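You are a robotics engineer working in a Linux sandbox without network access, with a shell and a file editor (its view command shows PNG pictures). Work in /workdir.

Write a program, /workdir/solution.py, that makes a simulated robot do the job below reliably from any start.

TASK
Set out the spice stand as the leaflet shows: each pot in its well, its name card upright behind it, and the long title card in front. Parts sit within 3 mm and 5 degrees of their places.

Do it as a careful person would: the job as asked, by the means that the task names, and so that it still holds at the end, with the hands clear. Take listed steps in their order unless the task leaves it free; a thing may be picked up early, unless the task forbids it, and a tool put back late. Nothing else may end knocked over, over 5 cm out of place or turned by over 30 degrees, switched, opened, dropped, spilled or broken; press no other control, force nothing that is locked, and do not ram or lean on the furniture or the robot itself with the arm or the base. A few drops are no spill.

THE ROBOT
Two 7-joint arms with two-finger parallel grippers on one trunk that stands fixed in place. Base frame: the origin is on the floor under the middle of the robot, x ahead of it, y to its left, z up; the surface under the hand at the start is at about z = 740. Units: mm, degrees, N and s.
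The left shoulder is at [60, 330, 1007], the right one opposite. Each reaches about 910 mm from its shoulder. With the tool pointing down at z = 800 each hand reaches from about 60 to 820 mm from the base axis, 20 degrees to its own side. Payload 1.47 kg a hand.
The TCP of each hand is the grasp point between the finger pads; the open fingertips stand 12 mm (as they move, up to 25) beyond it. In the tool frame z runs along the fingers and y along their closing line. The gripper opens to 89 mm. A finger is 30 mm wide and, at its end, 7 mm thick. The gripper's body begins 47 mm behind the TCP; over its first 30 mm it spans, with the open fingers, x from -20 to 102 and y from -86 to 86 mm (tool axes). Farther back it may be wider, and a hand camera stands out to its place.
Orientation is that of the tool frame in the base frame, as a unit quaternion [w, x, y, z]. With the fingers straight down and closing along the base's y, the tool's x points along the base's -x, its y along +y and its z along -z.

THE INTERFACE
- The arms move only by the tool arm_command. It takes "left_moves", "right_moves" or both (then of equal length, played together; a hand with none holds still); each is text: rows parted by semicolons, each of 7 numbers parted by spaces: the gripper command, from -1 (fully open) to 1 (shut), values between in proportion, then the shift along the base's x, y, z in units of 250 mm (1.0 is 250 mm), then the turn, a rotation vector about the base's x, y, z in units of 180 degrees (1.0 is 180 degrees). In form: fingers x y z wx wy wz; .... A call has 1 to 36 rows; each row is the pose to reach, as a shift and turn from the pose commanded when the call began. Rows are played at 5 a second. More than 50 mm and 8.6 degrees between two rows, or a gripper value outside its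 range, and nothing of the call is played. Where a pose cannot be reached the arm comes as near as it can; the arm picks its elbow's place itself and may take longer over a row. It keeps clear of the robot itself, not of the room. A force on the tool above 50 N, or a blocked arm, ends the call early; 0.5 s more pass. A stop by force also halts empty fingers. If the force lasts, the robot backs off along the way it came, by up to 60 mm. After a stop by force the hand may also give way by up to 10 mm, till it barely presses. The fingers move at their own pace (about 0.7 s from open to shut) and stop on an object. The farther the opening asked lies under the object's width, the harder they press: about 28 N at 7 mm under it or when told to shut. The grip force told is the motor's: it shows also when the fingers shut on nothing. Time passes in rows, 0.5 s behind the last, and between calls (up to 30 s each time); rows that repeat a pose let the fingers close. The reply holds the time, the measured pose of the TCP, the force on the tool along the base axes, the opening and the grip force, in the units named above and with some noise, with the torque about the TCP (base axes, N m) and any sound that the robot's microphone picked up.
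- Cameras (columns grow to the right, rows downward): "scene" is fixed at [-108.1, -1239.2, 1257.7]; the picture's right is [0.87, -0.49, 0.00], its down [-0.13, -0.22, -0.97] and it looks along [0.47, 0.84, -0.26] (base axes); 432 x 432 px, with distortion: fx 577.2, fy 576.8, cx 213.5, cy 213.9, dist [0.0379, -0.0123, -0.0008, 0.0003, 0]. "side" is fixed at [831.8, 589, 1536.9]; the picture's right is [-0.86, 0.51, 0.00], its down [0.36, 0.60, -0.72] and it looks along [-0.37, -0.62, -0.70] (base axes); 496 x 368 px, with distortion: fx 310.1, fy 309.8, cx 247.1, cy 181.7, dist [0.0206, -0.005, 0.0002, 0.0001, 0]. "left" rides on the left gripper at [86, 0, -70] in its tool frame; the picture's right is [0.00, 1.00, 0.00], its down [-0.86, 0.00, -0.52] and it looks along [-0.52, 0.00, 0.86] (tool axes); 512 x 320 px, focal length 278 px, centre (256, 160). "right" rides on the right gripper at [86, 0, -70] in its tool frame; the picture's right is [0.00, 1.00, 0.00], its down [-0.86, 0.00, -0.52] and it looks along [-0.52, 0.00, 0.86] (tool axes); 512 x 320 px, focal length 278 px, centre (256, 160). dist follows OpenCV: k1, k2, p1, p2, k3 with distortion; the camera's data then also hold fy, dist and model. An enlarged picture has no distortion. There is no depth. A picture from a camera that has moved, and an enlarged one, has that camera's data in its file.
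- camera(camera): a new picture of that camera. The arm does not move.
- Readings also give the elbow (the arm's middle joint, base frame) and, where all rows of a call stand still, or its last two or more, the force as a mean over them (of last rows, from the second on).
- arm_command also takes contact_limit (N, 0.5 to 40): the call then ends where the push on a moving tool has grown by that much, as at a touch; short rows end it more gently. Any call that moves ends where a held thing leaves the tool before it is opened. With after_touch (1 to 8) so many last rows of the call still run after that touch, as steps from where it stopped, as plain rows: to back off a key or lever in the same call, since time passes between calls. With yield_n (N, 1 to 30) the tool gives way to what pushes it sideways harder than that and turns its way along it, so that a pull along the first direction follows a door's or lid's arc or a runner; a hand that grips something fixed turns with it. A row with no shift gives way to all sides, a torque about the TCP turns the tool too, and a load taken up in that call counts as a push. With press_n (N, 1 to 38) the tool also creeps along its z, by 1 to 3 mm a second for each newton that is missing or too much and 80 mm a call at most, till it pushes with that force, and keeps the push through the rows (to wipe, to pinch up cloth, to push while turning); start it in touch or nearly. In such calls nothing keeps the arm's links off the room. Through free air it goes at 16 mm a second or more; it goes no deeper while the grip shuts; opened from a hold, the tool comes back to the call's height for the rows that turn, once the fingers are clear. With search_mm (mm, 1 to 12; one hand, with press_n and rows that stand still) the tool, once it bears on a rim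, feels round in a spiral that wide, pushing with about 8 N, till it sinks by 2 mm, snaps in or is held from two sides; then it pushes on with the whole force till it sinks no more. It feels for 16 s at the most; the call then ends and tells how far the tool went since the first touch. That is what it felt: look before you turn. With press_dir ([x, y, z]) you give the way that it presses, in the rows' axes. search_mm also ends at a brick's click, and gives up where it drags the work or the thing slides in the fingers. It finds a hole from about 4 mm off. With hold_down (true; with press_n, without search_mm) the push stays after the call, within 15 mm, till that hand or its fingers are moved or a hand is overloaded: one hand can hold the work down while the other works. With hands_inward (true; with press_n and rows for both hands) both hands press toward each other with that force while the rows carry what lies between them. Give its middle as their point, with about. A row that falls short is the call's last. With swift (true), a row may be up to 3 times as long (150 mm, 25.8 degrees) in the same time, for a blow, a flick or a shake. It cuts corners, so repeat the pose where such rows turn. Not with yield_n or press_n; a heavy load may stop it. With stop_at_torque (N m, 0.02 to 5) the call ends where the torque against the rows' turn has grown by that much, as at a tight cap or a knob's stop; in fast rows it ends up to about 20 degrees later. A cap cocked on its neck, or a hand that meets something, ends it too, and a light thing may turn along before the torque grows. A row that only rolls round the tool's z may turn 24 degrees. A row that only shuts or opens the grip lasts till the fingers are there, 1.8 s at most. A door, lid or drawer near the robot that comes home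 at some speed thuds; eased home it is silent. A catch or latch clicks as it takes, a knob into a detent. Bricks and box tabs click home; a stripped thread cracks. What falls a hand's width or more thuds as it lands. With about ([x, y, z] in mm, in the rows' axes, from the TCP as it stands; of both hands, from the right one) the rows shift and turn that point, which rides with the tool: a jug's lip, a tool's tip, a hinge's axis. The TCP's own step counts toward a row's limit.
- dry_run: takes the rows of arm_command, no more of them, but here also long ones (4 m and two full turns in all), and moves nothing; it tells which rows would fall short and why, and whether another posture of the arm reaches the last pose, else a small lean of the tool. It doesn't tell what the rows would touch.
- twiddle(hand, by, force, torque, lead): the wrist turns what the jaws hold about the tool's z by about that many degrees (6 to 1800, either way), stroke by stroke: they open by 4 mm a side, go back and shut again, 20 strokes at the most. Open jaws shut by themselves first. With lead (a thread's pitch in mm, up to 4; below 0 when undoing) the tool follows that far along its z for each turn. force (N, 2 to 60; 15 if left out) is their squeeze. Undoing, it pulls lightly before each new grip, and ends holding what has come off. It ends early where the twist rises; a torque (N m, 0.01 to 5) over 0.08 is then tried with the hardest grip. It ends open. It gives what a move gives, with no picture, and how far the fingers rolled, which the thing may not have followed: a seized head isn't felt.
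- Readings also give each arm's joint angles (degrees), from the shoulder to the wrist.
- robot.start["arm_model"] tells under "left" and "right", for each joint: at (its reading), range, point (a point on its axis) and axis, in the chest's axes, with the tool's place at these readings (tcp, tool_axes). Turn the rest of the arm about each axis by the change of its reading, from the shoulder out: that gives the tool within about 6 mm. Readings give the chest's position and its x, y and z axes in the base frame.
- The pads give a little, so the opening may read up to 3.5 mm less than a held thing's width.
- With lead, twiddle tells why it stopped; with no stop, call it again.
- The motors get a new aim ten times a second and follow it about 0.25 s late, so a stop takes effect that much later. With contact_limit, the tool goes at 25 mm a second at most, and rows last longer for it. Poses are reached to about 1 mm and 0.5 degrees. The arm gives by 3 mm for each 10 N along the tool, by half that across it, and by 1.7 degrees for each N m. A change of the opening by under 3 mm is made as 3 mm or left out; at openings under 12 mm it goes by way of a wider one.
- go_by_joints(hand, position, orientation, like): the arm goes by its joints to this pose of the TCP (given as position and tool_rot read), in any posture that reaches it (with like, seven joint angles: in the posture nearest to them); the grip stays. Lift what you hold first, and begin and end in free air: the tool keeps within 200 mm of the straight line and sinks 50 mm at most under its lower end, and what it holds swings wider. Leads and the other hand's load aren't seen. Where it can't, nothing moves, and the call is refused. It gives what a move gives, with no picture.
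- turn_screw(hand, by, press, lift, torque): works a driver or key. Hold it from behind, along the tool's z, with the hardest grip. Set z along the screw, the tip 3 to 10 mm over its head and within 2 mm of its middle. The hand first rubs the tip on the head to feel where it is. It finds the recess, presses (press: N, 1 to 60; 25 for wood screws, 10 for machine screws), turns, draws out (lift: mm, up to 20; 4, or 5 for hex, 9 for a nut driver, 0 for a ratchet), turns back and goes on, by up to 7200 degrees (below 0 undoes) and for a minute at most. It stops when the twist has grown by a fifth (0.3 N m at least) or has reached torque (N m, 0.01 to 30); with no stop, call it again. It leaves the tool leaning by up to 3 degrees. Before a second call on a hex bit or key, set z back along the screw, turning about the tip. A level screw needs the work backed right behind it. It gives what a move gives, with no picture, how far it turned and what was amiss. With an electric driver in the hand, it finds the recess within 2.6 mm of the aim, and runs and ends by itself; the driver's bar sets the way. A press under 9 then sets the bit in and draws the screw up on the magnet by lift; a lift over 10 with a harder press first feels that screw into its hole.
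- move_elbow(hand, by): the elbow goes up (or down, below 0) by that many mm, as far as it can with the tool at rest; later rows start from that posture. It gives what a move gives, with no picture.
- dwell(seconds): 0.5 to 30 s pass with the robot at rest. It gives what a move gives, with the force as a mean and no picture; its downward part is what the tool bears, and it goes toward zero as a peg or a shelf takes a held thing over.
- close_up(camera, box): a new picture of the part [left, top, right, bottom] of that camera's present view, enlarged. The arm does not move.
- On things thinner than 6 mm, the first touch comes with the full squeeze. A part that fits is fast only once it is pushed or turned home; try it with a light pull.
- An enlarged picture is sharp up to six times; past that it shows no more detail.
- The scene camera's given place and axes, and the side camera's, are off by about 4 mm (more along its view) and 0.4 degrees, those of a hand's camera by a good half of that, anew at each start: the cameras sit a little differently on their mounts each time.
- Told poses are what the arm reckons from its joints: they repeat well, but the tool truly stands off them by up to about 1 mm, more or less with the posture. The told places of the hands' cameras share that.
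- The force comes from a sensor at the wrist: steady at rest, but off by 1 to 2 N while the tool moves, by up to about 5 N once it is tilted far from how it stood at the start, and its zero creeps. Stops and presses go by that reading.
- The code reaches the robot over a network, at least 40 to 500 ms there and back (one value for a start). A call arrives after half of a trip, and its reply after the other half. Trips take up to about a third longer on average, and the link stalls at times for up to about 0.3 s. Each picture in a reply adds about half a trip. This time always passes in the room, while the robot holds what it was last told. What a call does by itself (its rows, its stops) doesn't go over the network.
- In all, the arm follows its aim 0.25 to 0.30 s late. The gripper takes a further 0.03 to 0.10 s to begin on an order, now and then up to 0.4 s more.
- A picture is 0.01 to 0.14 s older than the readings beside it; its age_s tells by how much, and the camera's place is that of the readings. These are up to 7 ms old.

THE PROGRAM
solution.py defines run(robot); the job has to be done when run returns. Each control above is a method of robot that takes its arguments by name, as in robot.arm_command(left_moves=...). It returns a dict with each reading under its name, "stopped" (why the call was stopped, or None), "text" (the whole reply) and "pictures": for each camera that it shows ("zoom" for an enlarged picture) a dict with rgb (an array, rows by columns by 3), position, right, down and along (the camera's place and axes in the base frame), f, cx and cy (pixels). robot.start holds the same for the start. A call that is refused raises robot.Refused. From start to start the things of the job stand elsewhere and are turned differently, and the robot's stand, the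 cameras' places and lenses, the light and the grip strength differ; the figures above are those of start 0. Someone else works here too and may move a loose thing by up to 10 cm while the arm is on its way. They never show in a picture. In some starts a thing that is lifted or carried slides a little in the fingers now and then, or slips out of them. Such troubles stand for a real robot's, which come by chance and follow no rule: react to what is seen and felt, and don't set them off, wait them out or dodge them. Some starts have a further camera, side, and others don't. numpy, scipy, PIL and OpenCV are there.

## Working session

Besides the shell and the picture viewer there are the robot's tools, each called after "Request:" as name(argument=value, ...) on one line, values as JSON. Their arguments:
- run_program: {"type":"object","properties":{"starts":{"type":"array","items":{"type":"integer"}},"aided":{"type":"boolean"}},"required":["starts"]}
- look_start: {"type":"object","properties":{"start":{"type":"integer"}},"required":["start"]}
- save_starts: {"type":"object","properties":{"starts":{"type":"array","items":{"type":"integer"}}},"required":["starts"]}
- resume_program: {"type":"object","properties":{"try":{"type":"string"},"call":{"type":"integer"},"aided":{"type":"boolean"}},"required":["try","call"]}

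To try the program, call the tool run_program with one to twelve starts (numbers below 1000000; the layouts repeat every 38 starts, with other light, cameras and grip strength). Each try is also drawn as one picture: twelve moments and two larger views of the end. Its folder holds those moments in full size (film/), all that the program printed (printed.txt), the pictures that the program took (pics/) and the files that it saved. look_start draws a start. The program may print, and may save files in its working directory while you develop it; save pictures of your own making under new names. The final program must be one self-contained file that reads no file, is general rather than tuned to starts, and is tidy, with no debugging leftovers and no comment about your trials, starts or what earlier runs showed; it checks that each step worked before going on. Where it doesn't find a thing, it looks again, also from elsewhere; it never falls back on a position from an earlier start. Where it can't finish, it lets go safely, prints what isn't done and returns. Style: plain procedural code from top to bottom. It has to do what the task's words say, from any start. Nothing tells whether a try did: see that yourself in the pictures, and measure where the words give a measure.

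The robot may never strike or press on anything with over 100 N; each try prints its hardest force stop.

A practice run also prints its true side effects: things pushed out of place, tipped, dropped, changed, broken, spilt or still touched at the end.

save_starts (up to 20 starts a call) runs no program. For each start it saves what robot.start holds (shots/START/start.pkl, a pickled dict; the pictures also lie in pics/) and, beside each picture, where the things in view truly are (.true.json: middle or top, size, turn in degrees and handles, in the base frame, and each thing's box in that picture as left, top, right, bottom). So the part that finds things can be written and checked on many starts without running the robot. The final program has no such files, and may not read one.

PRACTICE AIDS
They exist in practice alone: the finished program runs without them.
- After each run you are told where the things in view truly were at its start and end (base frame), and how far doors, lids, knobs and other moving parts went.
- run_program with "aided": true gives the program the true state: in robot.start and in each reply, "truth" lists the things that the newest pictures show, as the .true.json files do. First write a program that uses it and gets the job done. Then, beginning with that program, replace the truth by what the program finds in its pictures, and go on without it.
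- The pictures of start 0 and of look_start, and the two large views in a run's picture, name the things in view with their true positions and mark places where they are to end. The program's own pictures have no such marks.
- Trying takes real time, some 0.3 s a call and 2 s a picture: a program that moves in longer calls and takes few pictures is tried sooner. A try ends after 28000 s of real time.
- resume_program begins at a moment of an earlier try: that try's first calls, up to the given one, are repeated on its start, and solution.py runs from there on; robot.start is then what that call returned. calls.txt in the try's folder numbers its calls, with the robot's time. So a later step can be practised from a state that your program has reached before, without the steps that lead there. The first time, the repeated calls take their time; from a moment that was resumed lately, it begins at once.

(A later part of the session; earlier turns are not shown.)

```bash
cd /workdir && cat src/a_model.py src/b_vision.py
```

```text
"""Set out the spice stand as its leaflet shows.

The left hand sets the pots. The right hand sets the cards while the left
hand's camera watches them. Poses are 4 x 4 matrices in the base frame, in mm.
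"""
import itertools

import cv2
import numpy as np
from numpy.linalg import inv, norm
from scipy.optimize import least_squares, linear_sum_assignment
from scipy.spatial.transform import Rotation

# ------------------------------------------------------------------ the job

# The leaflet's rows, from left to right as seen from the stand's front.
BACK_ROW = ("salt", "pepper", "sumac")
FRONT_ROW = ("paprika", "turmeric", "oregano")
COLOURS = {"salt": (180, 175, 170), "pepper": (62, 60, 58), "sumac": (105, 65, 115),
           "paprika": (155, 62, 55), "turmeric": (175, 142, 55), "oregano": (78, 118, 68),
           "title": (55, 90, 135), "wood": (170, 125, 80)}
POTS = [spice + " pot" for spice in BACK_ROW + FRONT_ROW]
CARDS = [spice + " card" for spice in BACK_ROW + FRONT_ROW] + ["title card"]
STEPS = POTS[:3] + CARDS[:3] + POTS[3:] + CARDS[3:]

# A thing's frame: origin under its middle, x to the right, y to the back, z up.
TABLE = 740.0
BOARD = 12.0
TIERS = ((-96, -74, 19), (-74, 11, 30), (11, 96, 56))  # front, back, height
WELLS = [(x, y, z) for y, z in ((42, 56), (-43, 30)) for x in (-74, 0, 74)]
SLOTS = [(x, y + 39, z) for x, y, z in WELLS] + [(0, -87, 19)]
RACK_SLOTS = [(x, y, 24) for y in (80, 0) for x in (-72, 0, 72)] + [(0, -80, 24)]
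DEPTH = 13.0  # of wells and slots
POT_RADIUS, POT_HEIGHT = 22.5, 38.0
CARD_SIZE = {name: (150, 38) if name == "title card" else (50, 66) for name in CARDS}
CARD_THICKNESS = 2.3

SHOULDER = {"left": np.array([60.0, 330.0, 1007.0]), "right": np.array([60.0, -330.0, 1007.0])}
FULLY_OPEN = 88.8

ROBOT = {}    # the robot and its last readings
AIM = {}      # the pose that each hand was last sent to
OPENING = {}  # the opening that each hand was last asked for
MOUNT = {}    # how each hand's camera truly sits, from where it is said to
POSE = {}     # where each thing was last seen
CARRIER = {}  # what a thing rides on: the stand, the rack or a hand
LOST = {}     # where each missing part was last


class Trouble(Exception):
    """A step did not go as it should."""


# ----------------------------------------------------------------- geometry

def at(x=0.0, y=0.0, z=0.0, rx=0.0, ry=0.0, rz=0.0):
    """A pose from a shift and a rotation vector in degrees."""
    pose = np.eye(4)
    pose[:3, :3] = cv2.Rodrigues(np.radians([float(rx), ry, rz]))[0]
    pose[:3, 3] = x, y, z
    return pose


def parts(pose):
    """The six numbers from which at() makes this pose."""
    return np.r_[pose[:3, 3], Rotation.from_matrix(pose[:3, :3]).as_rotvec(degrees=True)]


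def heading(vector):
    return np.degrees(np.arctan2(vector[1], vector[0]))


def placed(pose, points):
    return np.asarray(points, float) @ pose[:3, :3].T + pose[:3, 3]


def placed_edges(pose, edges):
    return np.c_[placed(pose, edges[:, :3]), edges[:, 3:] @ pose[:3, :3].T]


def line(a, b, spacing=3.0):
    """Edge samples (point, tangent) between two corners."""
    a, b = np.array(a, float), np.array(b, float)
    length = norm(b - a)
    steps = np.linspace(1.2, length - 1.2, max(3, int(length / spacing)))
    return np.c_[a + np.outer(steps / length, b - a), np.tile((b - a) / length, (len(steps), 1))]


def rectangle(x, y, z, half_x, half_y, spacing=3.0):
    corners = [(x + i * half_x, y + j * half_y, z) for i, j in ((-1, -1), (1, -1), (1, 1), (-1, 1))]
    return np.vstack([line(corners[k - 1], corners[k], spacing) for k in range(4)])


def circle(x, y, z, radius, count=40):
    c, s = np.cos(np.arange(count) * 2 * np.pi / count), np.sin(np.arange(count) * 2 * np.pi / count)
    return np.c_[x + radius * c, y + radius * s, z + 0 * c, -s, c, 0 * c]


def block(xs, ys, zs, turn=0.0):
    """A box, as its pose and half sizes, from its limits."""
    limits = np.array([xs, ys, zs], float)
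    return at(rz=turn) @ at(*limits.mean(1)), np.abs(np.diff(limits)[:, 0]) / 2


def build_shapes():
    """The edges that each thing shows, and the boxes that it fills."""
    edges, boxes = {}, {}
    stand = [line((-111, 96, 56), (111, 96, 56), 4)]
    for front, back, z in TIERS:
        stand += [line((-111, front, z), (111, front, z), 4)]
        stand += [line((x, front, z), (x, back, z)) for x in (-111, 111)]
    for x, y, z in WELLS:
        stand += [circle(x, y, z, 25.5), circle(x, y, z - 2, 23.5)]
    stand += [rectangle(*slot, CARD_SIZE[name][0] / 2 + 1.3, 3.2) for slot, name in zip(SLOTS, CARDS)]
    edges["stand"] = np.vstack(stand)
    boxes["stand"] = [block((-111, 111), (front, back), (0, z)) for front, back, z in TIERS]

    rack = [rectangle(0, y, 24, 108, 9) for y in (-80, 0, 80)] + [rectangle(0, 0, BOARD, 110, 120, 6)]
    rack += [rectangle(*slot, CARD_SIZE[name][0] / 2 + 1.3, 3) for slot, name in zip(RACK_SLOTS, CARDS)]
    edges["rack"] = np.vstack(rack)
    boxes["rack"] = [block((-110, 110), (-120, 120), (0, BOARD))]
    boxes["rack"] += [block((-108, 108), (y - 9, y + 9), (BOARD, 24)) for y in (-80, 0, 80)]

    edges["pot board"] = rectangle(0, 0, BOARD, 85, 120)
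    boxes["pot board"] = [block((-85, 85), (-120, 120), (0, BOARD))]

    for name in POTS:
        edges[name] = np.vstack([circle(0, 0, POT_HEIGHT - 1, POT_RADIUS), circle(0, 0, POT_HEIGHT, 19.5),
                                 circle(0, 0, 1.7, POT_RADIUS)])
        boxes[name] = [block((-21.5, 21.5), (-5.8, 5.8), (0, POT_HEIGHT), turn) for turn in range(0, 180, 30)]
    for name, (length, height) in CARD_SIZE.items():
        faces = [rectangle(0, height / 2, z * CARD_THICKNESS / 2, length / 2, height / 2, 2) for z in (-1, 1)]
        edges[name] = placed_edges(at(rx=90), np.vstack(faces))
        boxes[name] = [block((-length / 2, length / 2), (-CARD_THICKNESS / 2, CARD_THICKNESS / 2), (0, height))]
    return edges, boxes


EDGES, BOXES = build_shapes()
SEAT = {name: at(x, y, z - DEPTH) for name, (x, y, z) in zip(POTS + CARDS, WELLS + SLOTS)}
RACK_SEAT = {name: at(x, y, BOARD) for name, (x, y, _) in zip(CARDS, RACK_SLOTS)}
DOWN = at(ry=180)
MIDDLE = {name: at(z=(POT_HEIGHT if name in POTS else CARD_SIZE[name][1]) / 2) for name in STEPS}
TABLE_TOP = block((0, 1200), (-900, 900), (0, TABLE))


def centre_of(name, pose):
    return (pose @ MIDDLE[name])[:3, 3]


def fingertip(opening):
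    """How far the fingertips stand beyond the TCP at this opening."""
    return np.interp(opening, (30, 45, 62, 75, FULLY_OPEN), (24.4, 23.3, 21, 17.5, 12))


def hand_boxes(opening):
    """The fingers, the gripper's body, the wrist and the camera, in the tool frame."""
    tip, gap = fingertip(opening), opening / 2
    boxes = []
    for side in (-1, 1):
        boxes += [block((-15, 15), (side * gap, side * (gap + 7)), (tip - 42, tip)),
                  block((-15, 15), (side * gap, side * (gap + 13)), (tip - 42, tip - 9)),
                  block((-15, 15), (side * gap, side * (gap + 20)), (-47, tip - 42)),
                  block((-12, 12), (side * gap, side * (55 + 0.7 * gap)), (-77, tip - 58))]
    return boxes + [block((-20, 20), (-55, 55), (-77, -47)), block((-42, 42), (-55, 55), (-290, -77)),
                    block((42, 102), (-24, 24), (-110, -47))]


def things(*leave_out):
    """The boxes of all known things, in the base frame."""
    return [(POSE[name] @ pose, half) for name in BOXES if name in POSE and name not in leave_out
            for pose, half in BOXES[name]]


def in_boxes(points, boxes):
    """The points in each box's own frame, and the boxes' half sizes."""
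    poses, halves = (np.array(column) for column in zip(*boxes))
    return (np.atleast_2d(points) - poses[:, None, :3, 3]) @ poses[:, :3, :3], halves[:, None]


def hidden(points, eye, boxes, margin):
    """Which points have a box between them and the eye."""
    start, half = in_boxes(points, boxes)
    ray = in_boxes(eye, boxes)[0] - start + 1e-9
    a, b = (-half - margin - start) / ray, (half + margin - start) / ray
    enter, leave = np.minimum(a, b).max(2).clip(0), np.maximum(a, b).min(2)
    return ((enter < leave) & (leave < 1)).any(0)


def skin(boxes, spacing=9.0):
    """Points along the edges of the boxes."""
    points = []
    for pose, half in boxes:
        axes = [np.linspace(-h, h, min(12, 2 + int(2 * h / spacing))) for h in half]
        grid = np.array(list(itertools.product(*axes)))
        points.append(placed(pose, grid[(np.abs(grid) > half - 1e-6).sum(1) >= 2]))
    return np.vstack(points)


def gaps(points, boxes):
    """The distance from each point to the nearest box; negative inside one."""
    local, half = in_boxes(points, boxes)
    outside = np.abs(local) - half
    return (norm(outside.clip(0), axis=2) + outside.max(2).clip(None, 0)).min(0)


def clearance(points, boxes):
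    return gaps(points, boxes).min()


# ------------------------------------------------------------------- vision

FLAT = (9, 9, 0, 0, 0, 5)  # spreads for a thing that stands on the table
UPRIGHT = (9, 9, 0, 0, 0, 0)  # the same for a round one
TUMBLED = (12, 12, 12, 15, 15, 0)  # for a round one that may lie in any way
STREWN = (12, 12, 12, 15, 15, 15)  # the same for a card
OVERTURNED = at(z=POT_HEIGHT, rx=180)
SURE = 0.62  # the least agreement at which a thing counts as seen
ALIKE = 0.12  # the most that a colour may be in doubt


def make_view(picture, hand, hands):
    """A picture with its camera's pose; hands are the boxes that may block it."""
    u, _, v = np.linalg.svd(np.array([picture["right"], picture["down"], picture["along"]]).T)
    pose = at(*picture["position"])
    pose[:3, :3] = u @ v
    image = cv2.GaussianBlur(np.log(np.asarray(picture["rgb"], np.float32) + 25), (0, 0), 0.8)
    return {"hand": hand, "pose": pose, "image": image, "hands": hands, "f": picture["f"],
            "centre": np.array([picture["cx"], picture["cy"]]), "size": np.array(image.shape[1::-1])}


def camera_pose(view):
    return view["pose"] @ MOUNT[view["hand"]]


def pixels(view, camera, points):
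    local = (points - camera[:3, 3]) @ camera[:3, :3]
    return local[..., :2] / local[..., 2:].clip(1) * view["f"] + view["centre"]


def sample(view, spots):
    spots = (spots - 0.5).clip(-9, 9999).astype(np.float32)
    return cv2.remap(view["image"], spots[..., 0], spots[..., 1], cv2.INTER_LINEAR,
                     borderMode=cv2.BORDER_REPLICATE)


def in_sight(view, name, pose, points):
    """Which of a thing's points (in its own frame) the view shows."""
    camera = camera_pose(view)
    points, eye = placed(pose, points), camera[:3, 3]
    spots = pixels(view, camera, points)
    seen = (spots > 4).all(1) & (spots < view["size"] - 4).all(1)
    toward = (eye - points) / norm(eye - points, axis=1)[:, None]
    own = [(pose @ box, half) for box, half in BOXES[name]]
    seen &= ~hidden(points + toward * (4.5 if name == "stand" else 0.3), eye, own, -0.05)
    return seen & ~hidden(points + toward * 3, eye, things(name) + view["hands"], 0.8)


def outline(view, name, pose):
    """The thing's edges that the view shows; for a pot, with the two flanks of its wall."""
    edges = EDGES[name]
    if name in POTS:
        eye = placed(inv(pose), camera_pose(view)[:3, 3])
        span = np.degrees(np.arccos(POT_RADIUS / max(POT_RADIUS, norm(eye[:2]))))
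        flank = line((POT_RADIUS, 0, 2), (POT_RADIUS, 0, POT_HEIGHT - 1), 4 / max(0.01, norm(eye[:2]) / norm(eye)))
        edges = np.vstack([edges] + [placed_edges(at(rz=heading(eye) + turn), flank) for turn in (-span, span)])
    return edges[in_sight(view, name, pose, edges[:, :3])]


def projected(view, camera, pose, edges):
    """Where edge samples fall in the picture, and their normals there."""
    edges = placed_edges(pose, edges)
    spots = pixels(view, camera, edges[:, :3])
    along = pixels(view, camera, edges[:, :3] + 0.1 * edges[:, 3:]) - spots
    return spots, along[:, ::-1] * (1, -1) / (norm(along, axis=1)[:, None] + 1e-9)


def nearest_edges(view, spots, normals, radius):
    """The offset along each normal to a near, clear edge, and that edge's strength."""
    steps = np.arange(-radius - 1.5, radius + 1.51, 0.5)
    across = spots[:, None] + steps[:, None] * normals[:, None]
    along = normals[:, None, ::-1] * (1, -1)
    profile = sum(sample(view, across + k * along) for k in (-1.5, 0, 1.5)) / 3
    slope = norm(profile[:, 2:] - profile[:, :-2], axis=2)
    before, here, after, steps = slope[:, :-2], slope[:, 1:-1], slope[:, 2:], steps[2:-2]
    merit = (here >= before) * (here > after) * here.clip(0, 0.15) * np.exp(-(steps / radius) ** 2)
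    best = np.arange(len(spots)), merit.argmax(1)
    curve = np.minimum(before - 2 * here + after, -1e-9)[best]
    offset = steps[best[1]] + (0.25 * (before - after)[best] / curve).clip(-0.5, 0.5)
    return offset, here[best] * (merit[best] > 0)


def agreement(view, camera, pose, edges):
    """How well the picture bears out these edges: near 0 by chance, at most 1."""
    spots, normals = projected(view, camera, pose, edges)
    steps = 0.7 * np.stack([normals, normals[:, ::-1] * (1, -1)], 1)
    change = ((sample(view, spots[:, None] + steps) - sample(view, spots[:, None] - steps)) ** 2).sum(2)
    return float(np.mean((change[:, 0] - change[:, 1]) / (change.sum(1) + 0.04 ** 2)))


def fit(view, name, guess, spreads, play=2.5):
    """The thing's pose fitted to the picture's edges, and its agreement.

    spreads tell how far the guess may be off along and about its own axes.
    """
    camera, free = camera_pose(view), np.flatnonzero(spreads)
    prior, values = np.array(spreads, float)[free] ** -2, np.zeros(6)
    for stage, share in enumerate((1, 0.8, 0.6, 0.4, 0.25, 0, 0)):
        pose = guess @ at(*values)
        if stage in (0, 3):
            edges = outline(view, name, pose)
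        if len(edges) < 20:
            return guess, 0.0
        radius = max(2.0, share * play * view["f"] / norm(pose[:3, 3] - camera[:3, 3]))
        spots, normals = projected(view, camera, pose, edges)
        offsets, strengths = nearest_edges(view, spots, normals, radius)
        weights = (strengths / 0.1).clip(0, 1) * (strengths > 0.015)
        nudged = [pixels(view, camera, placed(guess @ at(*(values + 1e-3 * unit)), edges[:, :3]))
                  for unit in np.eye(6)[free]]
        slopes, step = ((np.array(nudged) - spots) * normals).sum(2) / 1e-3, np.zeros(len(free))
        for _ in range(6):
            weighted = slopes * weights / (1 + ((step @ slopes - offsets) / (radius / 4)) ** 2)
            step = np.linalg.solve(weighted @ slopes.T + np.diag(prior), weighted @ offsets - prior * values[free])
        values[free] += step
    return guess @ at(*values), agreement(view, camera, guess @ at(*values), edges)


def sweep(view, pose, edges, reach, turns, count=1, cell=1.5):
    """The best matches of the edges when slid in the pose's x-y plane and turned about its z."""
    size = cv2.getOptimalDFTSize(int(2 * (reach + norm(edges[:, :2], axis=1).max()) / cell) + 8)
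    x, y = np.meshgrid(*[(np.arange(size) - size // 2) * cell] * 2)
    levels, fields = np.round(edges[:, 2], 1), {}
    for z in np.unique(levels):
        spots = pixels(view, camera_pose(view), placed(pose, np.stack([x, y, z + 0 * x], -1)))
        plan = cv2.GaussianBlur(sample(view, spots), (0, 0), 0.7)
        down, across = np.gradient(plan, axis=(0, 1))
        field = ((across + 1j * down) ** 2).sum(2)
        inside = (spots > 3).all(2) & (spots < view["size"] - 3).all(2)
        fields[z] = np.fft.fft2((inside * field / (np.abs(field) + 0.025 ** 2)).astype(np.complex64))
    best, best_turn = np.full(x.shape, -np.inf), np.zeros(x.shape)
    for turn in turns:
        turned, total = placed_edges(at(rz=turn), edges), 0
        cells = np.round(turned[:, :2] / cell).astype(int)
        for z, field in fields.items():
            stamp, on = np.zeros(x.shape, np.complex64), levels == z
            np.add.at(stamp, (cells[on, 1], cells[on, 0]), -(turned[on, 3] + 1j * turned[on, 4]) ** 2)
            total = total + field * np.fft.fft2(stamp).conj()
        score = np.fft.ifft2(total).real
        best_turn[score > best] = turn
        best = np.maximum(best, score)
    best[np.hypot(x, y) > reach] = -np.inf
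    found = []
    for _ in range(count):
        peak = np.unravel_index(best.argmax(), best.shape)
        found.append(pose @ at(x[peak], y[peak], rz=best_turn[peak]))
        best[np.hypot(x - x[peak], y - y[peak]) < min(12, reach / 4)] = -np.inf
    return found


def best_fit(view, name, guesses, spreads, play=2.5):
    return max((fit(view, name, guess, spreads, play) for guess in guesses), key=lambda result: result[1])


def fit_in_slot(view, name, slot):
    """A card that stands in this slot, upright or leaning, and its agreement."""
    return best_fit(view, name, [slot @ at(rx=lean) for lean in (0, -6, 6)], (1.2, 0.5, 0.7, 1.5, 0.7, 0.2))


def fit_askew(view, name, guess):
    """A card that may have slid and turned in its own plane from this pose, and its agreement."""
    face = MIDDLE[name] @ at(rx=90)
    slid = sweep(view, guess @ face, placed_edges(inv(face), EDGES[name]), 25, np.arange(-30, 31, 1.5), 2, 1)
    fits = [fit(view, name, pose @ inv(face), (5, 0.05, 5, 0.02, 5, 0.02)) for pose in [guess @ face] + slid]
    return max(fits, key=lambda result: result[1] - norm((result[0] - guess)[:3, 3]) / 150)


def fit_in_well(view, name, well):
    """A pot that stands in this well, upright or jammed askew, and its agreement."""
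    askew = [well @ at(z=4, rz=turn) @ MIDDLE[name] @ at(ry=18) @ inv(MIDDLE[name]) for turn in range(0, 360, 45)]
    fits = [fit(view, name, well, (2, 2, 1, 1, 1, 0), 3), best_fit(view, name, askew, (3, 3, 2, 4, 4, 0), 3)]
    return max(fits, key=lambda result: result[1])


def stood_up(pose):
    """The pose that a part has once it leans neither forward nor back."""
    level = np.cross((0, 1, 0), pose[2, :3])
    return pose @ at(0, 0, 0, *-np.degrees(np.arcsin(pose[2, 1])) * level / norm(level))


def leans(pose):
    return abs(pose[2, 1]) > np.sin(np.radians(2.2))


def colour_misfits(seen):
    """How far these shades are from each of the known colours."""
    differences = seen[..., None, :] - np.log(np.add(list(COLOURS.values()), 25))
    return norm(differences - 0.8 * differences.mean(-1, keepdims=True), axis=-1)


def colour_excess(name, seen):
    """How much worse these shades suit a part's colour than the one that suits them best."""
    misfits = colour_misfits(seen)
    return misfits[..., list(COLOURS).index(name.split()[0])] - misfits.min(-1)


def shades(view, pose, points):
    return sample(view, pixels(view, camera_pose(view), placed(pose, points))[None])[0]


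def plain_border(name, margin):
    """Points on a card's faces, this far inside its edges."""
    length, height = CARD_SIZE[name]
    return EDGES[name][:, :3] * (1 - 2 * margin / length, 1, 1 - 2 * margin / height) + (0, 0, margin)


def colour_doubt(view, name, pose):
    """How far the picture's colour at this pose is from the part's; 1 where it is unseen."""
    if name in POTS:
        points = np.vstack([circle(0, 0, POT_HEIGHT, 20.7), circle(0, 0, 28, POT_RADIUS)])[:, :3]
    else:
        points = np.vstack([plain_border(name, margin) for margin in (3.5, 8)])
    points = points[in_sight(view, name, pose, points)]
    return colour_excess(name, np.median(shades(view, pose, points), axis=0)) if len(points) >= 10 else 1


def blobs(view, name, around, reach, count):
    """Points, level with a given one, before what has a pot's size and this one's colour."""
    camera = camera_pose(view)
    x, y = (grid.ravel() for grid in np.meshgrid(*[np.arange(-reach, reach + 1, 4)] * 2))
    centres = around + np.c_[x, y, 0 * x]
    across = np.cross(centres - camera[:3, 3], camera[:3, 0])
    axes = np.stack([across, np.cross(centres - camera[:3, 3], across)], 1)
    spokes = circle(0, 0, 0, 1, 16)[:, :2] @ (axes / norm(axes, axis=2, keepdims=True))
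    spots = [pixels(view, camera, centres[:, None] + radius * spokes) for radius in (7, 13, *range(16, 35, 3))]
    rings = np.array([sample(view, ring) for ring in spots])
    bounded = (norm(np.diff(rings[2:], axis=0), axis=3).max(0) / 0.2).clip(0, 1).mean(1)
    misfit = colour_misfits(rings[:2])[..., list(COLOURS).index(name.split()[0])].clip(0.1, 0.5).mean((0, 2))
    score = np.where(((spots[1] > 0) & (spots[1] < view["size"])).all((1, 2)), bounded - 3 * misfit, -9)
    for _ in range(count):
        best = centres[score.argmax()]
        score[norm(centres - best, axis=1) < 30] = -9
        yield best


def pot_way_up(view, name, pose):
    """A pot's pose with its plain, shut end as the bottom, and its agreement."""
    eye = camera_pose(view)[:3, 3]
    if placed(inv(pose), eye)[2] < POT_HEIGHT / 2:
        pose = pose @ OVERTURNED
    end = np.vstack([circle(0, 0, POT_HEIGHT, radius) for radius in (4, 10, 14, 17)])[:, :3]
    seen, ray = shades(view, pose, end).mean(1), placed(pose, (0, 0, POT_HEIGHT)) - eye
    if np.median(np.abs(seen - end @ np.linalg.lstsq(end, seen, rcond=None)[0])) < 0.03:
        pose = pose @ OVERTURNED
    return best_fit(view, name, [at(*share * ray) @ pose for share in (0, -0.06, -0.12, 0.06, 0.12)], TUMBLED)


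def fit_tumbled(view, name, centre):
    """A pot in any attitude about this point, and its agreement."""
    eye, guesses = camera_pose(view)[:3, 3], []
    x, y, z = eye - centre
    facing = at(*eye, rz=heading((x, y))) @ at(ry=heading((z, np.hypot(x, y))))
    for distance, tilt in itertools.product(norm(eye - centre) + np.arange(-44, 45, 22), range(6, 180, 12)):
        plane, attitude = facing @ at(z=-distance), at(ry=tilt) @ inv(MIDDLE[name])
        edges = placed_edges(attitude, outline(view, name, plane @ attitude))
        edges[:, :2] *= distance / (distance - edges[:, 2:3])
        edges[:, 2::3] = 0
        if len(edges):
            guesses += [pose @ attitude for pose in sweep(view, plane, edges, 26, range(0, 360, 10), 1, 2)]
    return pot_way_up(view, name, best_fit(view, name, guesses or [at(*centre)], TUMBLED)[0])


def patches(view, name):
    """The four corners of each smooth patch of the picture that has this card's colour."""
    found = []
    for blur, limit in itertools.product((0.01, 1.5), (0.007, 0.012, 0.02, 0.035, 0.06, 0.12, 9)):
        image = cv2.GaussianBlur(view["image"], (0, 0), blur)
        mask = (colour_excess(name, image) < ALIKE) & (norm(np.gradient(image, axis=(0, 1)), axis=(0, 3)) < limit)
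        mask = cv2.morphologyEx(mask.astype(np.uint8), cv2.MORPH_OPEN, np.ones((2, 2)))
        for contour in cv2.findContours(mask, cv2.RETR_LIST, cv2.CHAIN_APPROX_SIMPLE)[0]:
            hull = cv2.convexHull(contour).astype(np.float32)
            if len(hull) < 4 or cv2.contourArea(hull) < (view["f"] / 20) ** 2:
                continue
            corners = cv2.approxPolyN(hull, 4).reshape(4, 2).astype(float) + 0.5
            outward = (corners - corners.mean(0)) * -np.sign(cv2.contourArea(contour, True))  # holes shrink
            corners += 2.5 * outward / (norm(outward, axis=1)[:, None] + 1e-9)
            if all(norm(corners[:, None] - known, axis=2).min(1).max() > 2.5 for known in found):
                found.append(corners)
    return found


def patch_poses(view, name):
    """The poses above the table in which the card would cover one of these patches."""
    face = np.array([(-0.5, 0), (0.5, 0), (0.5, 1), (-0.5, 1)]) * CARD_SIZE[name] @ np.eye(2, 3)
    for corners, first in itertools.product(patches(view, name), (0, 1)):
        rays = (np.roll(corners, first, 0) - view["centre"]) / view["f"]
        solutions = cv2.solvePnPGeneric(face, rays, np.eye(3), None, flags=cv2.SOLVEPNP_IPPE)[1:]
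        for turn, shift, error in zip(*solutions) if solutions[0] else []:
            if error[0] * norm(shift) < 6 and norm(shift) < 650:
                pose = camera_pose(view) @ at(*shift[:, 0], *np.degrees(turn[:, 0])) @ at(rx=-90)
                if -70 < centre_of(name, pose)[2] - TABLE < 150:
                    yield pose


def credit(view, name, pose, quality):
    """A card's agreement, less for what is hidden, off colour or seen edge on, and for resting on nothing."""
    ray = placed(inv(pose @ MIDDLE[name]), camera_pose(view)[:3, 3])
    border = plain_border(name, 2)
    border = border[border[:, 1] * np.copysign(1, ray[1]) > 0]
    shown = np.mean(in_sight(view, name, pose, border) & (colour_excess(name, shades(view, pose, border)) < ALIKE))
    above_slots = EDGES[name][EDGES[name][:, 2] > DEPTH * (pose[2, 2] > 0.5) - 1][::5, :3]
    sunk = -clearance(placed(pose, above_slots), things(name) + [TABLE_TOP])
    afloat = clearance(placed(pose, EDGES[name][::5, :3]), things(name) + [TABLE_TOP])
    quality *= (0.6 + 0.4 * shown) * min(1, shown / 0.6) * min(1, abs(ray[1]) / norm(ray) / 0.4)
    return quality - max(0, max(sunk, afloat) - 1 - 4 * norm(ray) / view["f"]) / 60


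def card_way_up(view, name, pose):
    """A card's pose with its printed end as the top."""
    length, height = CARD_SIZE[name]
    text = list(itertools.product(np.linspace(-0.3, 0.3, 30) * length, [0], np.linspace(0.62, 0.88, 10) * height))
    ways = pose, pose @ at(z=height, ry=180)
    return max(ways, key=lambda way: np.abs(np.diff(shades(view, way, text).mean(1))).mean())


def fit_strewn(view, name, guesses):
    """A card in any attitude anywhere in the view, or near one of these guesses, and its credit."""
    options = []
    for guess in [*guesses, *patch_poses(view, name)]:
        pose = card_way_up(view, name, fit(view, name, guess, STREWN, 4)[0])
        pose, quality = fit(view, name, pose, STREWN)
        options.append((pose, credit(view, name, pose, quality)))
    return max(options, key=lambda option: option[1], default=(at(), 0))
```

```bash
cd /workdir && cat src/c_motion.py src/d_find.py
```

```text
# ------------------------------------------------------------------- motion

SAG = 20  # room kept under a carried part, which may slide down in the fingers


def other(hand):
    return "left" if hand == "right" else "right"


def hand_for(name):
    return "left" if name in POTS else "right"


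def nearer_hand(point):
    return "left" if point[1] > -60 else "right"


def tool(hand):
    """The measured pose of a hand's TCP."""
    w, x, y, z = ROBOT["readings"][hand + "_tool_rot"]
    pose = at(*ROBOT["readings"][hand + "_position"])
    pose[:3, :3] = Rotation.from_quat([x, y, z, w]).as_matrix()
    return pose


def width(hand):
    return ROBOT["readings"][hand + "_width"]


def solid(hand):
    return [(tool(hand) @ pose, half) for pose, half in hand_boxes(width(hand))]


def load(hand):
    return [name for name, carrier in CARRIER.items() if carrier == hand]


def holds(hand, name):
    """Whether the part keeps the fingers apart."""
    return width(hand) > (35 if name in POTS else CARD_THICKNESS / 2)


def lose(name):
    CARRIER.pop(name, None)
    LOST[name] = POSE.pop(name, LOST.get(name))


def carry_along(carrier, old, new):
    for name in load(carrier):
        POSE[name] = new @ inv(old) @ POSE[name]


def from_shoulder(hand, pose):
    """From the shoulder to the wrist, in the base frame and in the tool's."""
    span = pose[:3, 3] - 247 * pose[:3, 2] - SHOULDER[hand]
    return span, span @ pose[:3, :3]


def slack(hand, pose):
    """How far the arm is from full stretch."""
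    x, y, z = from_shoulder(hand, pose)[1]
    return 648.8 - np.hypot(z, np.hypot(x, y) - 76)


def roll(hand, pose):
    """The last joint's angle; it cannot pass 0 = 360, where the camera faces the shoulder."""
    return heading(from_shoulder(hand, pose)[1] * (-1, -1, 1)) % 360


def bend(hand, pose):
    """About how far the tool is bent off the forearm, with the elbow up."""
    x, y, z = span = from_shoulder(hand, pose)[0]
    droop = np.degrees(np.arccos(np.clip((norm(span) ** 2 + 34400) / (702 * norm(span)), -1, 1)))
    forearm = at(rz=heading((x, y))) @ at(ry=droop - heading((np.hypot(x, y), z)))
    return np.degrees(np.arccos(np.clip(forearm[:3, 0] @ pose[:3, 2], -1, 1)))


def strain(hand, pose):
    """A cost for poses that are hard on the arm, or that bring its camera near what stands behind the work."""
    spare, turn = slack(hand, pose), 180 - abs(roll(hand, pose) - 180)
    cost = max(0, 32 - spare) ** 2 / 12 + 20 * max(0, 4 - spare) + max(0, 35 - turn) ** 2 / 10
    cost += max(0, 50 - bend(hand, pose)) ** 2 / 10
    return cost + 30 * max(0, pose[0, 0] - 0.3) * (pose[0, 3] > 520)


def eased(hand, pose):
    """The pose, leaned outward as far as is needed to reach it with ease."""
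    x, y, _ = pose[:3, 3] - SHOULDER[hand]
    for lean in range(30):
        leaned = at(*pose[:3, 3], *np.array([y, -x, 0]) * lean / np.hypot(x, y)) @ at(*-pose[:3, 3]) @ pose
        if slack(hand, leaned) >= 14:
            break
    return leaned


def path(hand, start, goal, step):
    """Poses along the straight way to the goal, turning the way that the last joint allows."""
    axis = np.cross(start[:3, 2], goal[:3, 2])
    tilt = axis / (norm(axis) + 1e-12) * np.degrees(np.arctan2(norm(axis), start[:3, 2] @ goal[:3, 2]))
    twist = heading((inv(at(0, 0, 0, *tilt) @ start) @ goal)[:, 0])
    first = roll(hand, start)
    measured = 180 + ROBOT["readings"][hand + "_joint angles"][6] * (1 if hand == "left" else -1)
    if abs(measured - first) > 330:
        first += 360 * np.sign(measured - first)
    wanted = first - roll(hand, goal) + heading(from_shoulder(hand, start)[0]) - heading(from_shoulder(hand, goal)[0])
    twist += 360 * round((wanted - twist) / 360)
    shift = goal[:3, 3] - start[:3, 3]
    count = int(np.ceil(max(1, norm(shift) / step, (abs(twist) + norm(tilt)) / min(8, step / 3))))
    return [at(*(start[:3, 3] + k * shift), *k * tilt) @ at(*-start[:3, 3]) @ start @ at(rz=k * twist)
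            for k in np.arange(1, count + 1) / count]


def move(hand, *goals, opening=None, step=35, still=1, limit=None, press=None):
    """Go straight from goal to goal. With a force limit, returns whether the hand touched.

    With press, the hand bears on what is under it with that force, and follows its height.
    """
    OPENING[hand] = OPENING[hand] if opening is None else opening
    poses, fingers = [], np.clip(1 - 2 * OPENING[hand] / FULLY_OPEN, -1, 1)
    for start, goal in zip((AIM[hand],) + goals, goals):
        poses += poses[-1:] + path(hand, start, goal, step)
    poses += (poses[-1:] or [AIM[hand]]) * still
    while poses:
        now, poses, before = poses[:30], poses[30:], tool(hand)
        rows = [np.r_[fingers, (pose - AIM[hand])[:3, 3] / 250, parts(pose @ inv(AIM[hand]))[3:] / 180]
                for pose in now]
        arguments = {hand + "_moves": ";".join(" ".join("%.6f" % value for value in row) for row in rows)}
        if limit:
            arguments["contact_limit"] = limit
        if press:
            arguments["press_n"] = press
        ROBOT["readings"] = ROBOT["robot"].arm_command(**arguments)
        carry_along(hand, before, tool(hand))
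        if press:
            now, poses = ([raised(pose, (tool(hand) - now[-1])[2, 3]) for pose in rest] for rest in (now, poses))
        stopped, miss = ROBOT["readings"]["stopped"], parts(inv(now[-1]) @ tool(hand))
        for name in load(hand):
            if not holds(hand, name):
                AIM[hand] = tool(hand)
                lose(name)
                raise Trouble("the %s slipped out of the fingers" % name)
        AIM[hand] = now[-1]
        if stopped or (not limit and (norm(miss[:3]) > 1.8 or norm(miss[3:]) > 1.2)):
            AIM[hand] = tool(hand)
        elif still > 1 and not poses and not limit:  # keeps the tally of aims from drifting off
            AIM[hand] = now[-1] @ at(*0.2 * miss)
        if stopped and limit:
            return True
        if stopped or norm(miss[:3]) > (18 if limit else 8) or norm(miss[3:]) > 4:
            AIM[hand] = tool(hand)
            raise Trouble("the %s arm was stopped: %s" % (hand, stopped or "it fell short"))
    return False


def set_fingers(hand, opening):
    move(hand, opening=opening, still=3)


def raised(pose, by):
    return at(z=by) @ pose


def backed(pose, by):
    """A hand's pose drawn back as steeply upward as it can be with each finger kept in its own plane."""
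    way = np.array([0, 0, 1]) - pose[2, 1] * pose[:3, 1] if abs(pose[2, 1]) < 0.9 else -pose[:3, 2]
    return at(*by * way / norm(way)) @ pose


def travel(hand, goal, opening=None):
    """Go to the goal, over everything that stands between, and no higher than that."""
    if abs(ROBOT["readings"][hand + "_joint angles"][0]) > 100:
        park(hand)
    start, widest = AIM[hand], max(width(hand), opening or 0)
    carried = [(inv(tool(hand)) @ raised(POSE[name], -sag) @ pose, half)
               for name in load(hand) for pose, half in BOXES[name] for sag in (0, SAG)]
    points = skin(hand_boxes(widest) + carried)
    obstacles = things(*load(hand)) + [TABLE_TOP]
    if norm(parts(inv(start) @ goal)) < 1.5 and opening in (None, OPENING[hand]):
        return
    for height in np.arange(min(start[2, 3], goal[2, 3]), 1200, 4):
        first, last = (eased(hand, raised(pose, max(0, height - pose[2, 3]))) for pose in (start, goal))
        if all(clearance(placed(pose, points), obstacles) > 9 for pose in [first] + path(hand, first, last, 15)):
            break
    if first[2, 3] > start[2, 3] + 1:
        move(hand, first, step=20, still=0)
    arrives = last[2, 3] < goal[2, 3] + 1
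    move(hand, last, opening=opening, step=25 if load(hand) else 40, still=3 if arrives else 0)
    if not np.allclose(last, goal, atol=0.01):
        move(hand, goal, step=15, still=3)


def swing(hand, goal, joints):
    """Go to the goal by the joints, into the posture nearest to these angles; returns whether the arm could."""
    x, y, z, w = Rotation.from_matrix(goal[:3, :3]).as_quat().tolist()
    before = tool(hand)
    try:
        ROBOT["readings"] = ROBOT["robot"].go_by_joints(hand=hand, position=goal[:3, 3].tolist(),
                                                        orientation=[w, x, y, z], like=joints)
    except ROBOT["robot"].Refused:
        return False
    carry_along(hand, before, tool(hand))
    AIM[hand] = goal if norm((tool(hand) - goal)[:3, 3]) < 5 else tool(hand)
    return True


def park(hand):
    """Put a hand out of the way, with its arm's joints unwound."""
    side = 1 if hand == "left" else -1
    goal = at(560, 480 * side, 1020, rz=75 * side) @ DOWN
    natural = [-17, 12, 0, 88, 0, 80, float(roll(hand, goal) - 180) * side]
    if norm((AIM[hand] - goal)[:3, 3]) < 5:
        return
    if AIM[hand][2, 3] < 950:
        move(hand, eased(hand, raised(AIM[hand], 955 - AIM[hand][2, 3])), step=20, still=0)
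    if not swing(hand, goal, natural):
        move(hand, goal)
        swing(hand, goal, natural)


def viewpoint(hand, target, bearing, slant, distance):
    """A hand's pose, in easy reach, whose camera has the target in view above the fingertips."""
    pose = at(*target, rz=bearing) @ at(ry=-slant) @ at(z=distance, ry=21) @ DOWN @ at(-86, 0, 70)
    x, y, _ = target - SHOULDER[hand]
    for lean in range(0, 50, 2):
        leaned = at(*target, *np.array([y, -x, 0]) * lean / np.hypot(x, y)) @ at(*-target) @ pose
        if slack(hand, leaned) > 30:
            break
    return leaned


def take_view(hand, point=None, span=None):
    """A new picture of a hand's camera; with a point, enlarged to span mm around it."""
    blockers = solid("left") + solid("right")
    if point is None:
        return make_view(ROBOT["robot"].camera(camera=hand)["pictures"][hand], hand, blockers)
    local = placed(inv(tool(hand) @ at(86, 0, -70) @ at(ry=-31.2) @ at(rz=90)), point)
    size = np.array([8, 5]) * int(np.clip(span * 278 / local[2] / 8, 12, 64))
    corner = (local[:2] / local[2] * 278 + (256, 160) - size / 2).clip(0, (512, 320) - size).astype(int)
    reply = ROBOT["robot"].close_up(camera=hand, box=[*corner.tolist(), *(corner + size).tolist()])
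    return make_view(reply["pictures"]["zoom"], hand, blockers)


# ----------------------------------------------------------- finding things

def note(name, pose):
    """Record where a thing is, with all that rides on it."""
    carry_along(name, POSE.get(name, pose), pose)
    POSE[name] = pose


def overviews(hand, around, shifts=((0, 0), (0, 130), (0, -130), (-130, 0), (60, 0))):
    """Views of the table, first at a spot and then about it, each with the place that it shows."""
    for dx, dy in shifts:
        park(other(hand))
        spot = at(around[0] + dx, around[1] + dy, TABLE)
        bearings = np.arange(0, 70, 5) * (1 if hand == "left" else -1)
        poses = [viewpoint(hand, spot[:3, 3], bearing, 33, 400) for bearing in bearings]
        travel(hand, next((pose for pose in poses if strain(hand, pose) < 3), poses[-1]),
               None if load(hand) else FULLY_OPEN)
        yield take_view(hand), spot


def follow(view, name, reach=10, least=SURE):
    """Find the stand or a board again near where it was; returns whether it is there."""
    guesses = [POSE[name]] + sweep(view, POSE[name], EDGES[name], reach, (-2, 0, 2))
    pose, quality = best_fit(view, name, guesses, FLAT)
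    if quality > least:
        note(name, pose)
    return quality > least


def find_stand(hand, around):
    for view, spot in overviews(hand, around):
        pose, quality = best_fit(view, "stand", sweep(view, spot, EDGES["stand"], 220, range(0, 360, 2), 3, 2), FLAT)
        if quality > 0.75 or (quality > SURE and load("stand")):
            if "stand" not in POSE or norm((pose - POSE["stand"])[:2, 3]) > 15:
                ROBOT["home"] = pose
            note("stand", pose)
            return view
    raise Trouble("the stand was not found")


def calibrate(hand, around):
    """Find the stand, and from three sides of it how the hand's camera sits on its mount."""
    side = 1 if hand == "left" else -1
    for _ in range(3):
        views = [find_stand(hand, around)]
        stand = POSE["stand"]
        for bearing in (80 * side, -95 * side):
            travel(hand, viewpoint(hand, placed(stand, (0, 0, 35)), bearing, 21, 240))
            views.append(take_view(hand))
        seen = [best_fit(view, "stand", sweep(view, stand, EDGES["stand"], 16, (-1, 0, 1), 2), (9, 9, 5, 1, 1, 3))
                for view in views]

        def misfit(values):
            truly = inv(stand @ at(values[6], values[7], rz=values[8]))
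            each = [parts(truly @ view["pose"] @ at(*values[:6]) @ inv(camera_pose(view)) @ pose)
                    for view, (pose, _) in zip(views, seen)]
            return np.r_[(each / np.repeat((0.4, 0.1), 3)).ravel(), values[:6] / np.repeat((2.5, 0.22), 3)]

        result = least_squares(misfit, np.zeros(9))
        if min(quality for _, quality in seen) > SURE and np.abs(result.fun).max() < 6:
            MOUNT[hand] = at(*result.x[:6])
            note("stand", stand @ at(result.x[6], result.x[7], rz=result.x[8]))
            return
    raise Trouble("the views of the stand do not agree")


def floor_under(pose):
    """The height at which a pot would stand at this place."""
    if "pot board" not in POSE:
        return TABLE + BOARD
    boards = [(POSE[name] @ BOXES[name][0][0], BOXES[name][0][1]) for name in ("pot board", "rack") if name in POSE]
    return TABLE + BOARD * (clearance(np.r_[pose[:2, 3], TABLE + 1], boards) < 8)


def spot_pots(view, spot, names, reach):
    """Look for these pots standing on a board or on the table; returns the poses found."""
    rim, found, poses = EDGES[POTS[0]][EDGES[POTS[0]][:, 2] > 30], [], []
    known = {name: POSE.pop(name) for name in names if name in POSE}
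    for height in (TABLE + BOARD, TABLE):
        for guess in sweep(view, at(spot[0, 3], spot[1, 3], height), rim, reach, [0], 14):
            if floor_under(guess) == height and clearance(placed(guess, (0, 0, 16)), things()) > 15:
                found.append(fit(view, names[0], guess, UPRIGHT))
    for pose, quality in sorted(found, key=lambda result: -result[1]):
        if quality > SURE and all(norm(pose[:2, 3] - kept[:2, 3]) > 40 for kept in poses):
            poses.append(pose)
    costs = np.array([[colour_doubt(view, name, pose) for pose in poses] for name in names])
    POSE.update(known)
    return {names[i]: poses[j] for i, j in zip(*linear_sum_assignment(costs)) if costs[i, j] < ALIKE}


def find_pots(around):
    """Find the pots' board and all pots that are not yet in the stand; returns those not found."""
    missing = [name for name in POTS if name not in CARRIER]
    for view, spot in overviews("left", around):
        if "pot board" not in POSE or not follow(view, "pot board", least=0.4):
            last = POSE.pop("pot board", None)
            found = spot_pots(view, spot, missing, 260)
            POSE.update(found)
            middle = at(*np.mean([pose[:2, 3] for pose in found.values()], axis=0), TABLE) if found else spot
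            guesses = sweep(view, middle, EDGES["pot board"], 110, np.arange(0, 180, 1.5), 3, 2)
            pose, quality = best_fit(view, "pot board", guesses, FLAT)
            if quality > 0.4 or last is not None:
                POSE["pot board"] = pose if quality > 0.4 else last
        found = spot_pots(view, spot, missing, 260)
        POSE.update(found)
        missing = [name for name in missing if name not in found]
        if not missing:
            break
    return missing


def rack_views(around):
    """Overviews in which the rack has been found, by its rails and the top edges of its cards."""
    tops = [placed_edges(slot, EDGES[name][EDGES[name][:, 2] > CARD_SIZE[name][1] - 0.1])
            for name, slot in RACK_SEAT.items()]
    for view, spot in overviews("right", around):
        note("rack", sweep(view, spot, np.vstack([EDGES["rack"]] + tops), 220, range(0, 360, 2), 1, 2)[0])
        if follow(view, "rack"):
            yield view
    raise Trouble("the rack and its cards were not made out")


def find_cards(around):
    """Find the rack, and which card stands in which of its slots."""
    POSE.update(RACK_SEAT, rack=at())
    CARRIER.update(dict.fromkeys(CARDS, "rack"))
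    for view in rack_views(around):
        slots = [POSE.pop(name) for name in CARDS[:6]]
        costs = np.array([[colour_doubt(view, name, slot) for slot in slots] for name in CARDS[:6]])
        pairs = list(zip(*linear_sum_assignment(costs)))
        POSE.update({CARDS[i]: slots[j] for i, j in pairs})
        if all(costs[pair] < ALIKE for pair in pairs):
            return


def free_slots(name):
    """Where a fallen card may have come to stand: its own slot, and the empty ones of the rack."""
    slots = [POSE["rack"] @ slot for card, slot in RACK_SEAT.items() if CARD_SIZE[card] == CARD_SIZE[name]]
    slots = [slot for slot in slots if all(norm((slot - POSE[card])[:3, 3]) > 20 for card in load("rack"))]
    return [("stand", POSE["stand"] @ SEAT[name])] + [("rack", slot) for slot in slots]


def fit_fallen(view, name, last):
    """A fallen part near its last pose, and how far that can be trusted."""
    if name in CARDS:
        slots = [slot @ at(rx=lean) for _, slot in free_slots(name) for lean in (0, -6, 6)]
        return fit_strewn(view, name, [last] + slots)
    pose, quality = fit_tumbled(view, name, next(blobs(view, name, centre_of(name, last), 36, 1)))
    has_room = centre_of(name, pose)[2] > TABLE + 14 and clearance(centre_of(name, pose), things()) > 0
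    return pose, quality * (has_room and colour_doubt(view, name, pose) < ALIKE)


def examine(name, pose):
    """Look closely at what may be a fallen part, till two views agree; returns its pose, or None."""
    hand, rays, seen = nearer_hand(pose[:3, 3]), [], []
    axis, span = (2, 190) if name in POTS else (1, 130 + 2 * max(CARD_SIZE[name]))
    park(other(hand))
    for _ in range(6):
        centre, options = centre_of(name, pose), []
        for bearing, slant in itertools.product(range(-150, 151, 15), (20, 38)):
            goal = viewpoint(hand, centre, bearing, slant, 240)
            eye = placed(goal, (86, 0, -70))
            ray = (eye - centre) / norm(eye - centre)
            cost = strain(hand, goal) + norm((goal - AIM[hand])[:3, 3]) / 40
            cost += 40 * abs(abs(ray @ pose[:3, axis]) - 0.7) + 20 * sum(ray @ used > 0.95 for used in rays)
            cost += 40 * hidden(centre + 25 * ray, eye, things(), 12)[0]
            options.append((cost, goal, ray))
        _, goal, ray = min(options, key=lambda option: option[0])
        travel(hand, goal, FULLY_OPEN)
        rays.append(ray)
        fitted, quality = fit_fallen(take_view(hand, centre, span), name, pose)
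        if quality > SURE:
            pose = fitted
            if any(norm((pose - last)[:3, 3]) < 6 and pose[:3, 2] @ last[:3, 2] > 0.98 for last in seen):
                return pose
            seen.append(pose)
        elif len(rays) >= 3 and not seen:
            break
    return None


def glimpses(name, around, shifts):
    """Poses at which the overviews show something like this part."""
    for view, spot in overviews(hand_for(name), around, shifts):
        if name in POTS:
            found = [fit_tumbled(view, name, centre) for centre in blobs(view, name, placed(spot, (0, 0, 48)), 300, 3)]
        else:
            found = [fit_strewn(view, name, [])]
        for pose, quality in sorted(found, key=lambda result: -result[1]):
            on_table = -20 < centre_of(name, pose)[2] - TABLE < 130
            if on_table and quality > (0.5 if colour_doubt(view, name, pose) < ALIKE else 0.7):
                yield pose


def find_fallen(name):
    """Find a part wherever it has come to rest, and in whatever attitude."""
    x, y, z = LOST[name][:3, 3]
    below = [LOST[name]] if z < TABLE + 50 else [raised(LOST[name], TABLE + BOARD - z)] * (name in CARDS)
    for suspect in itertools.chain(below, glimpses(name, (x, y), [(0, 0), (0, 120), (0, -120)]),
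                                   [POSE["stand"] @ at(side, 130) for side in (-74, 0, 74)],
                                   glimpses(name, (0, y), itertools.product((420, 700), (0, 260, -260)))):
        pose = examine(name, suspect)
        if pose is not None:
            return pose
    raise Trouble("the %s was not found" % name)
```

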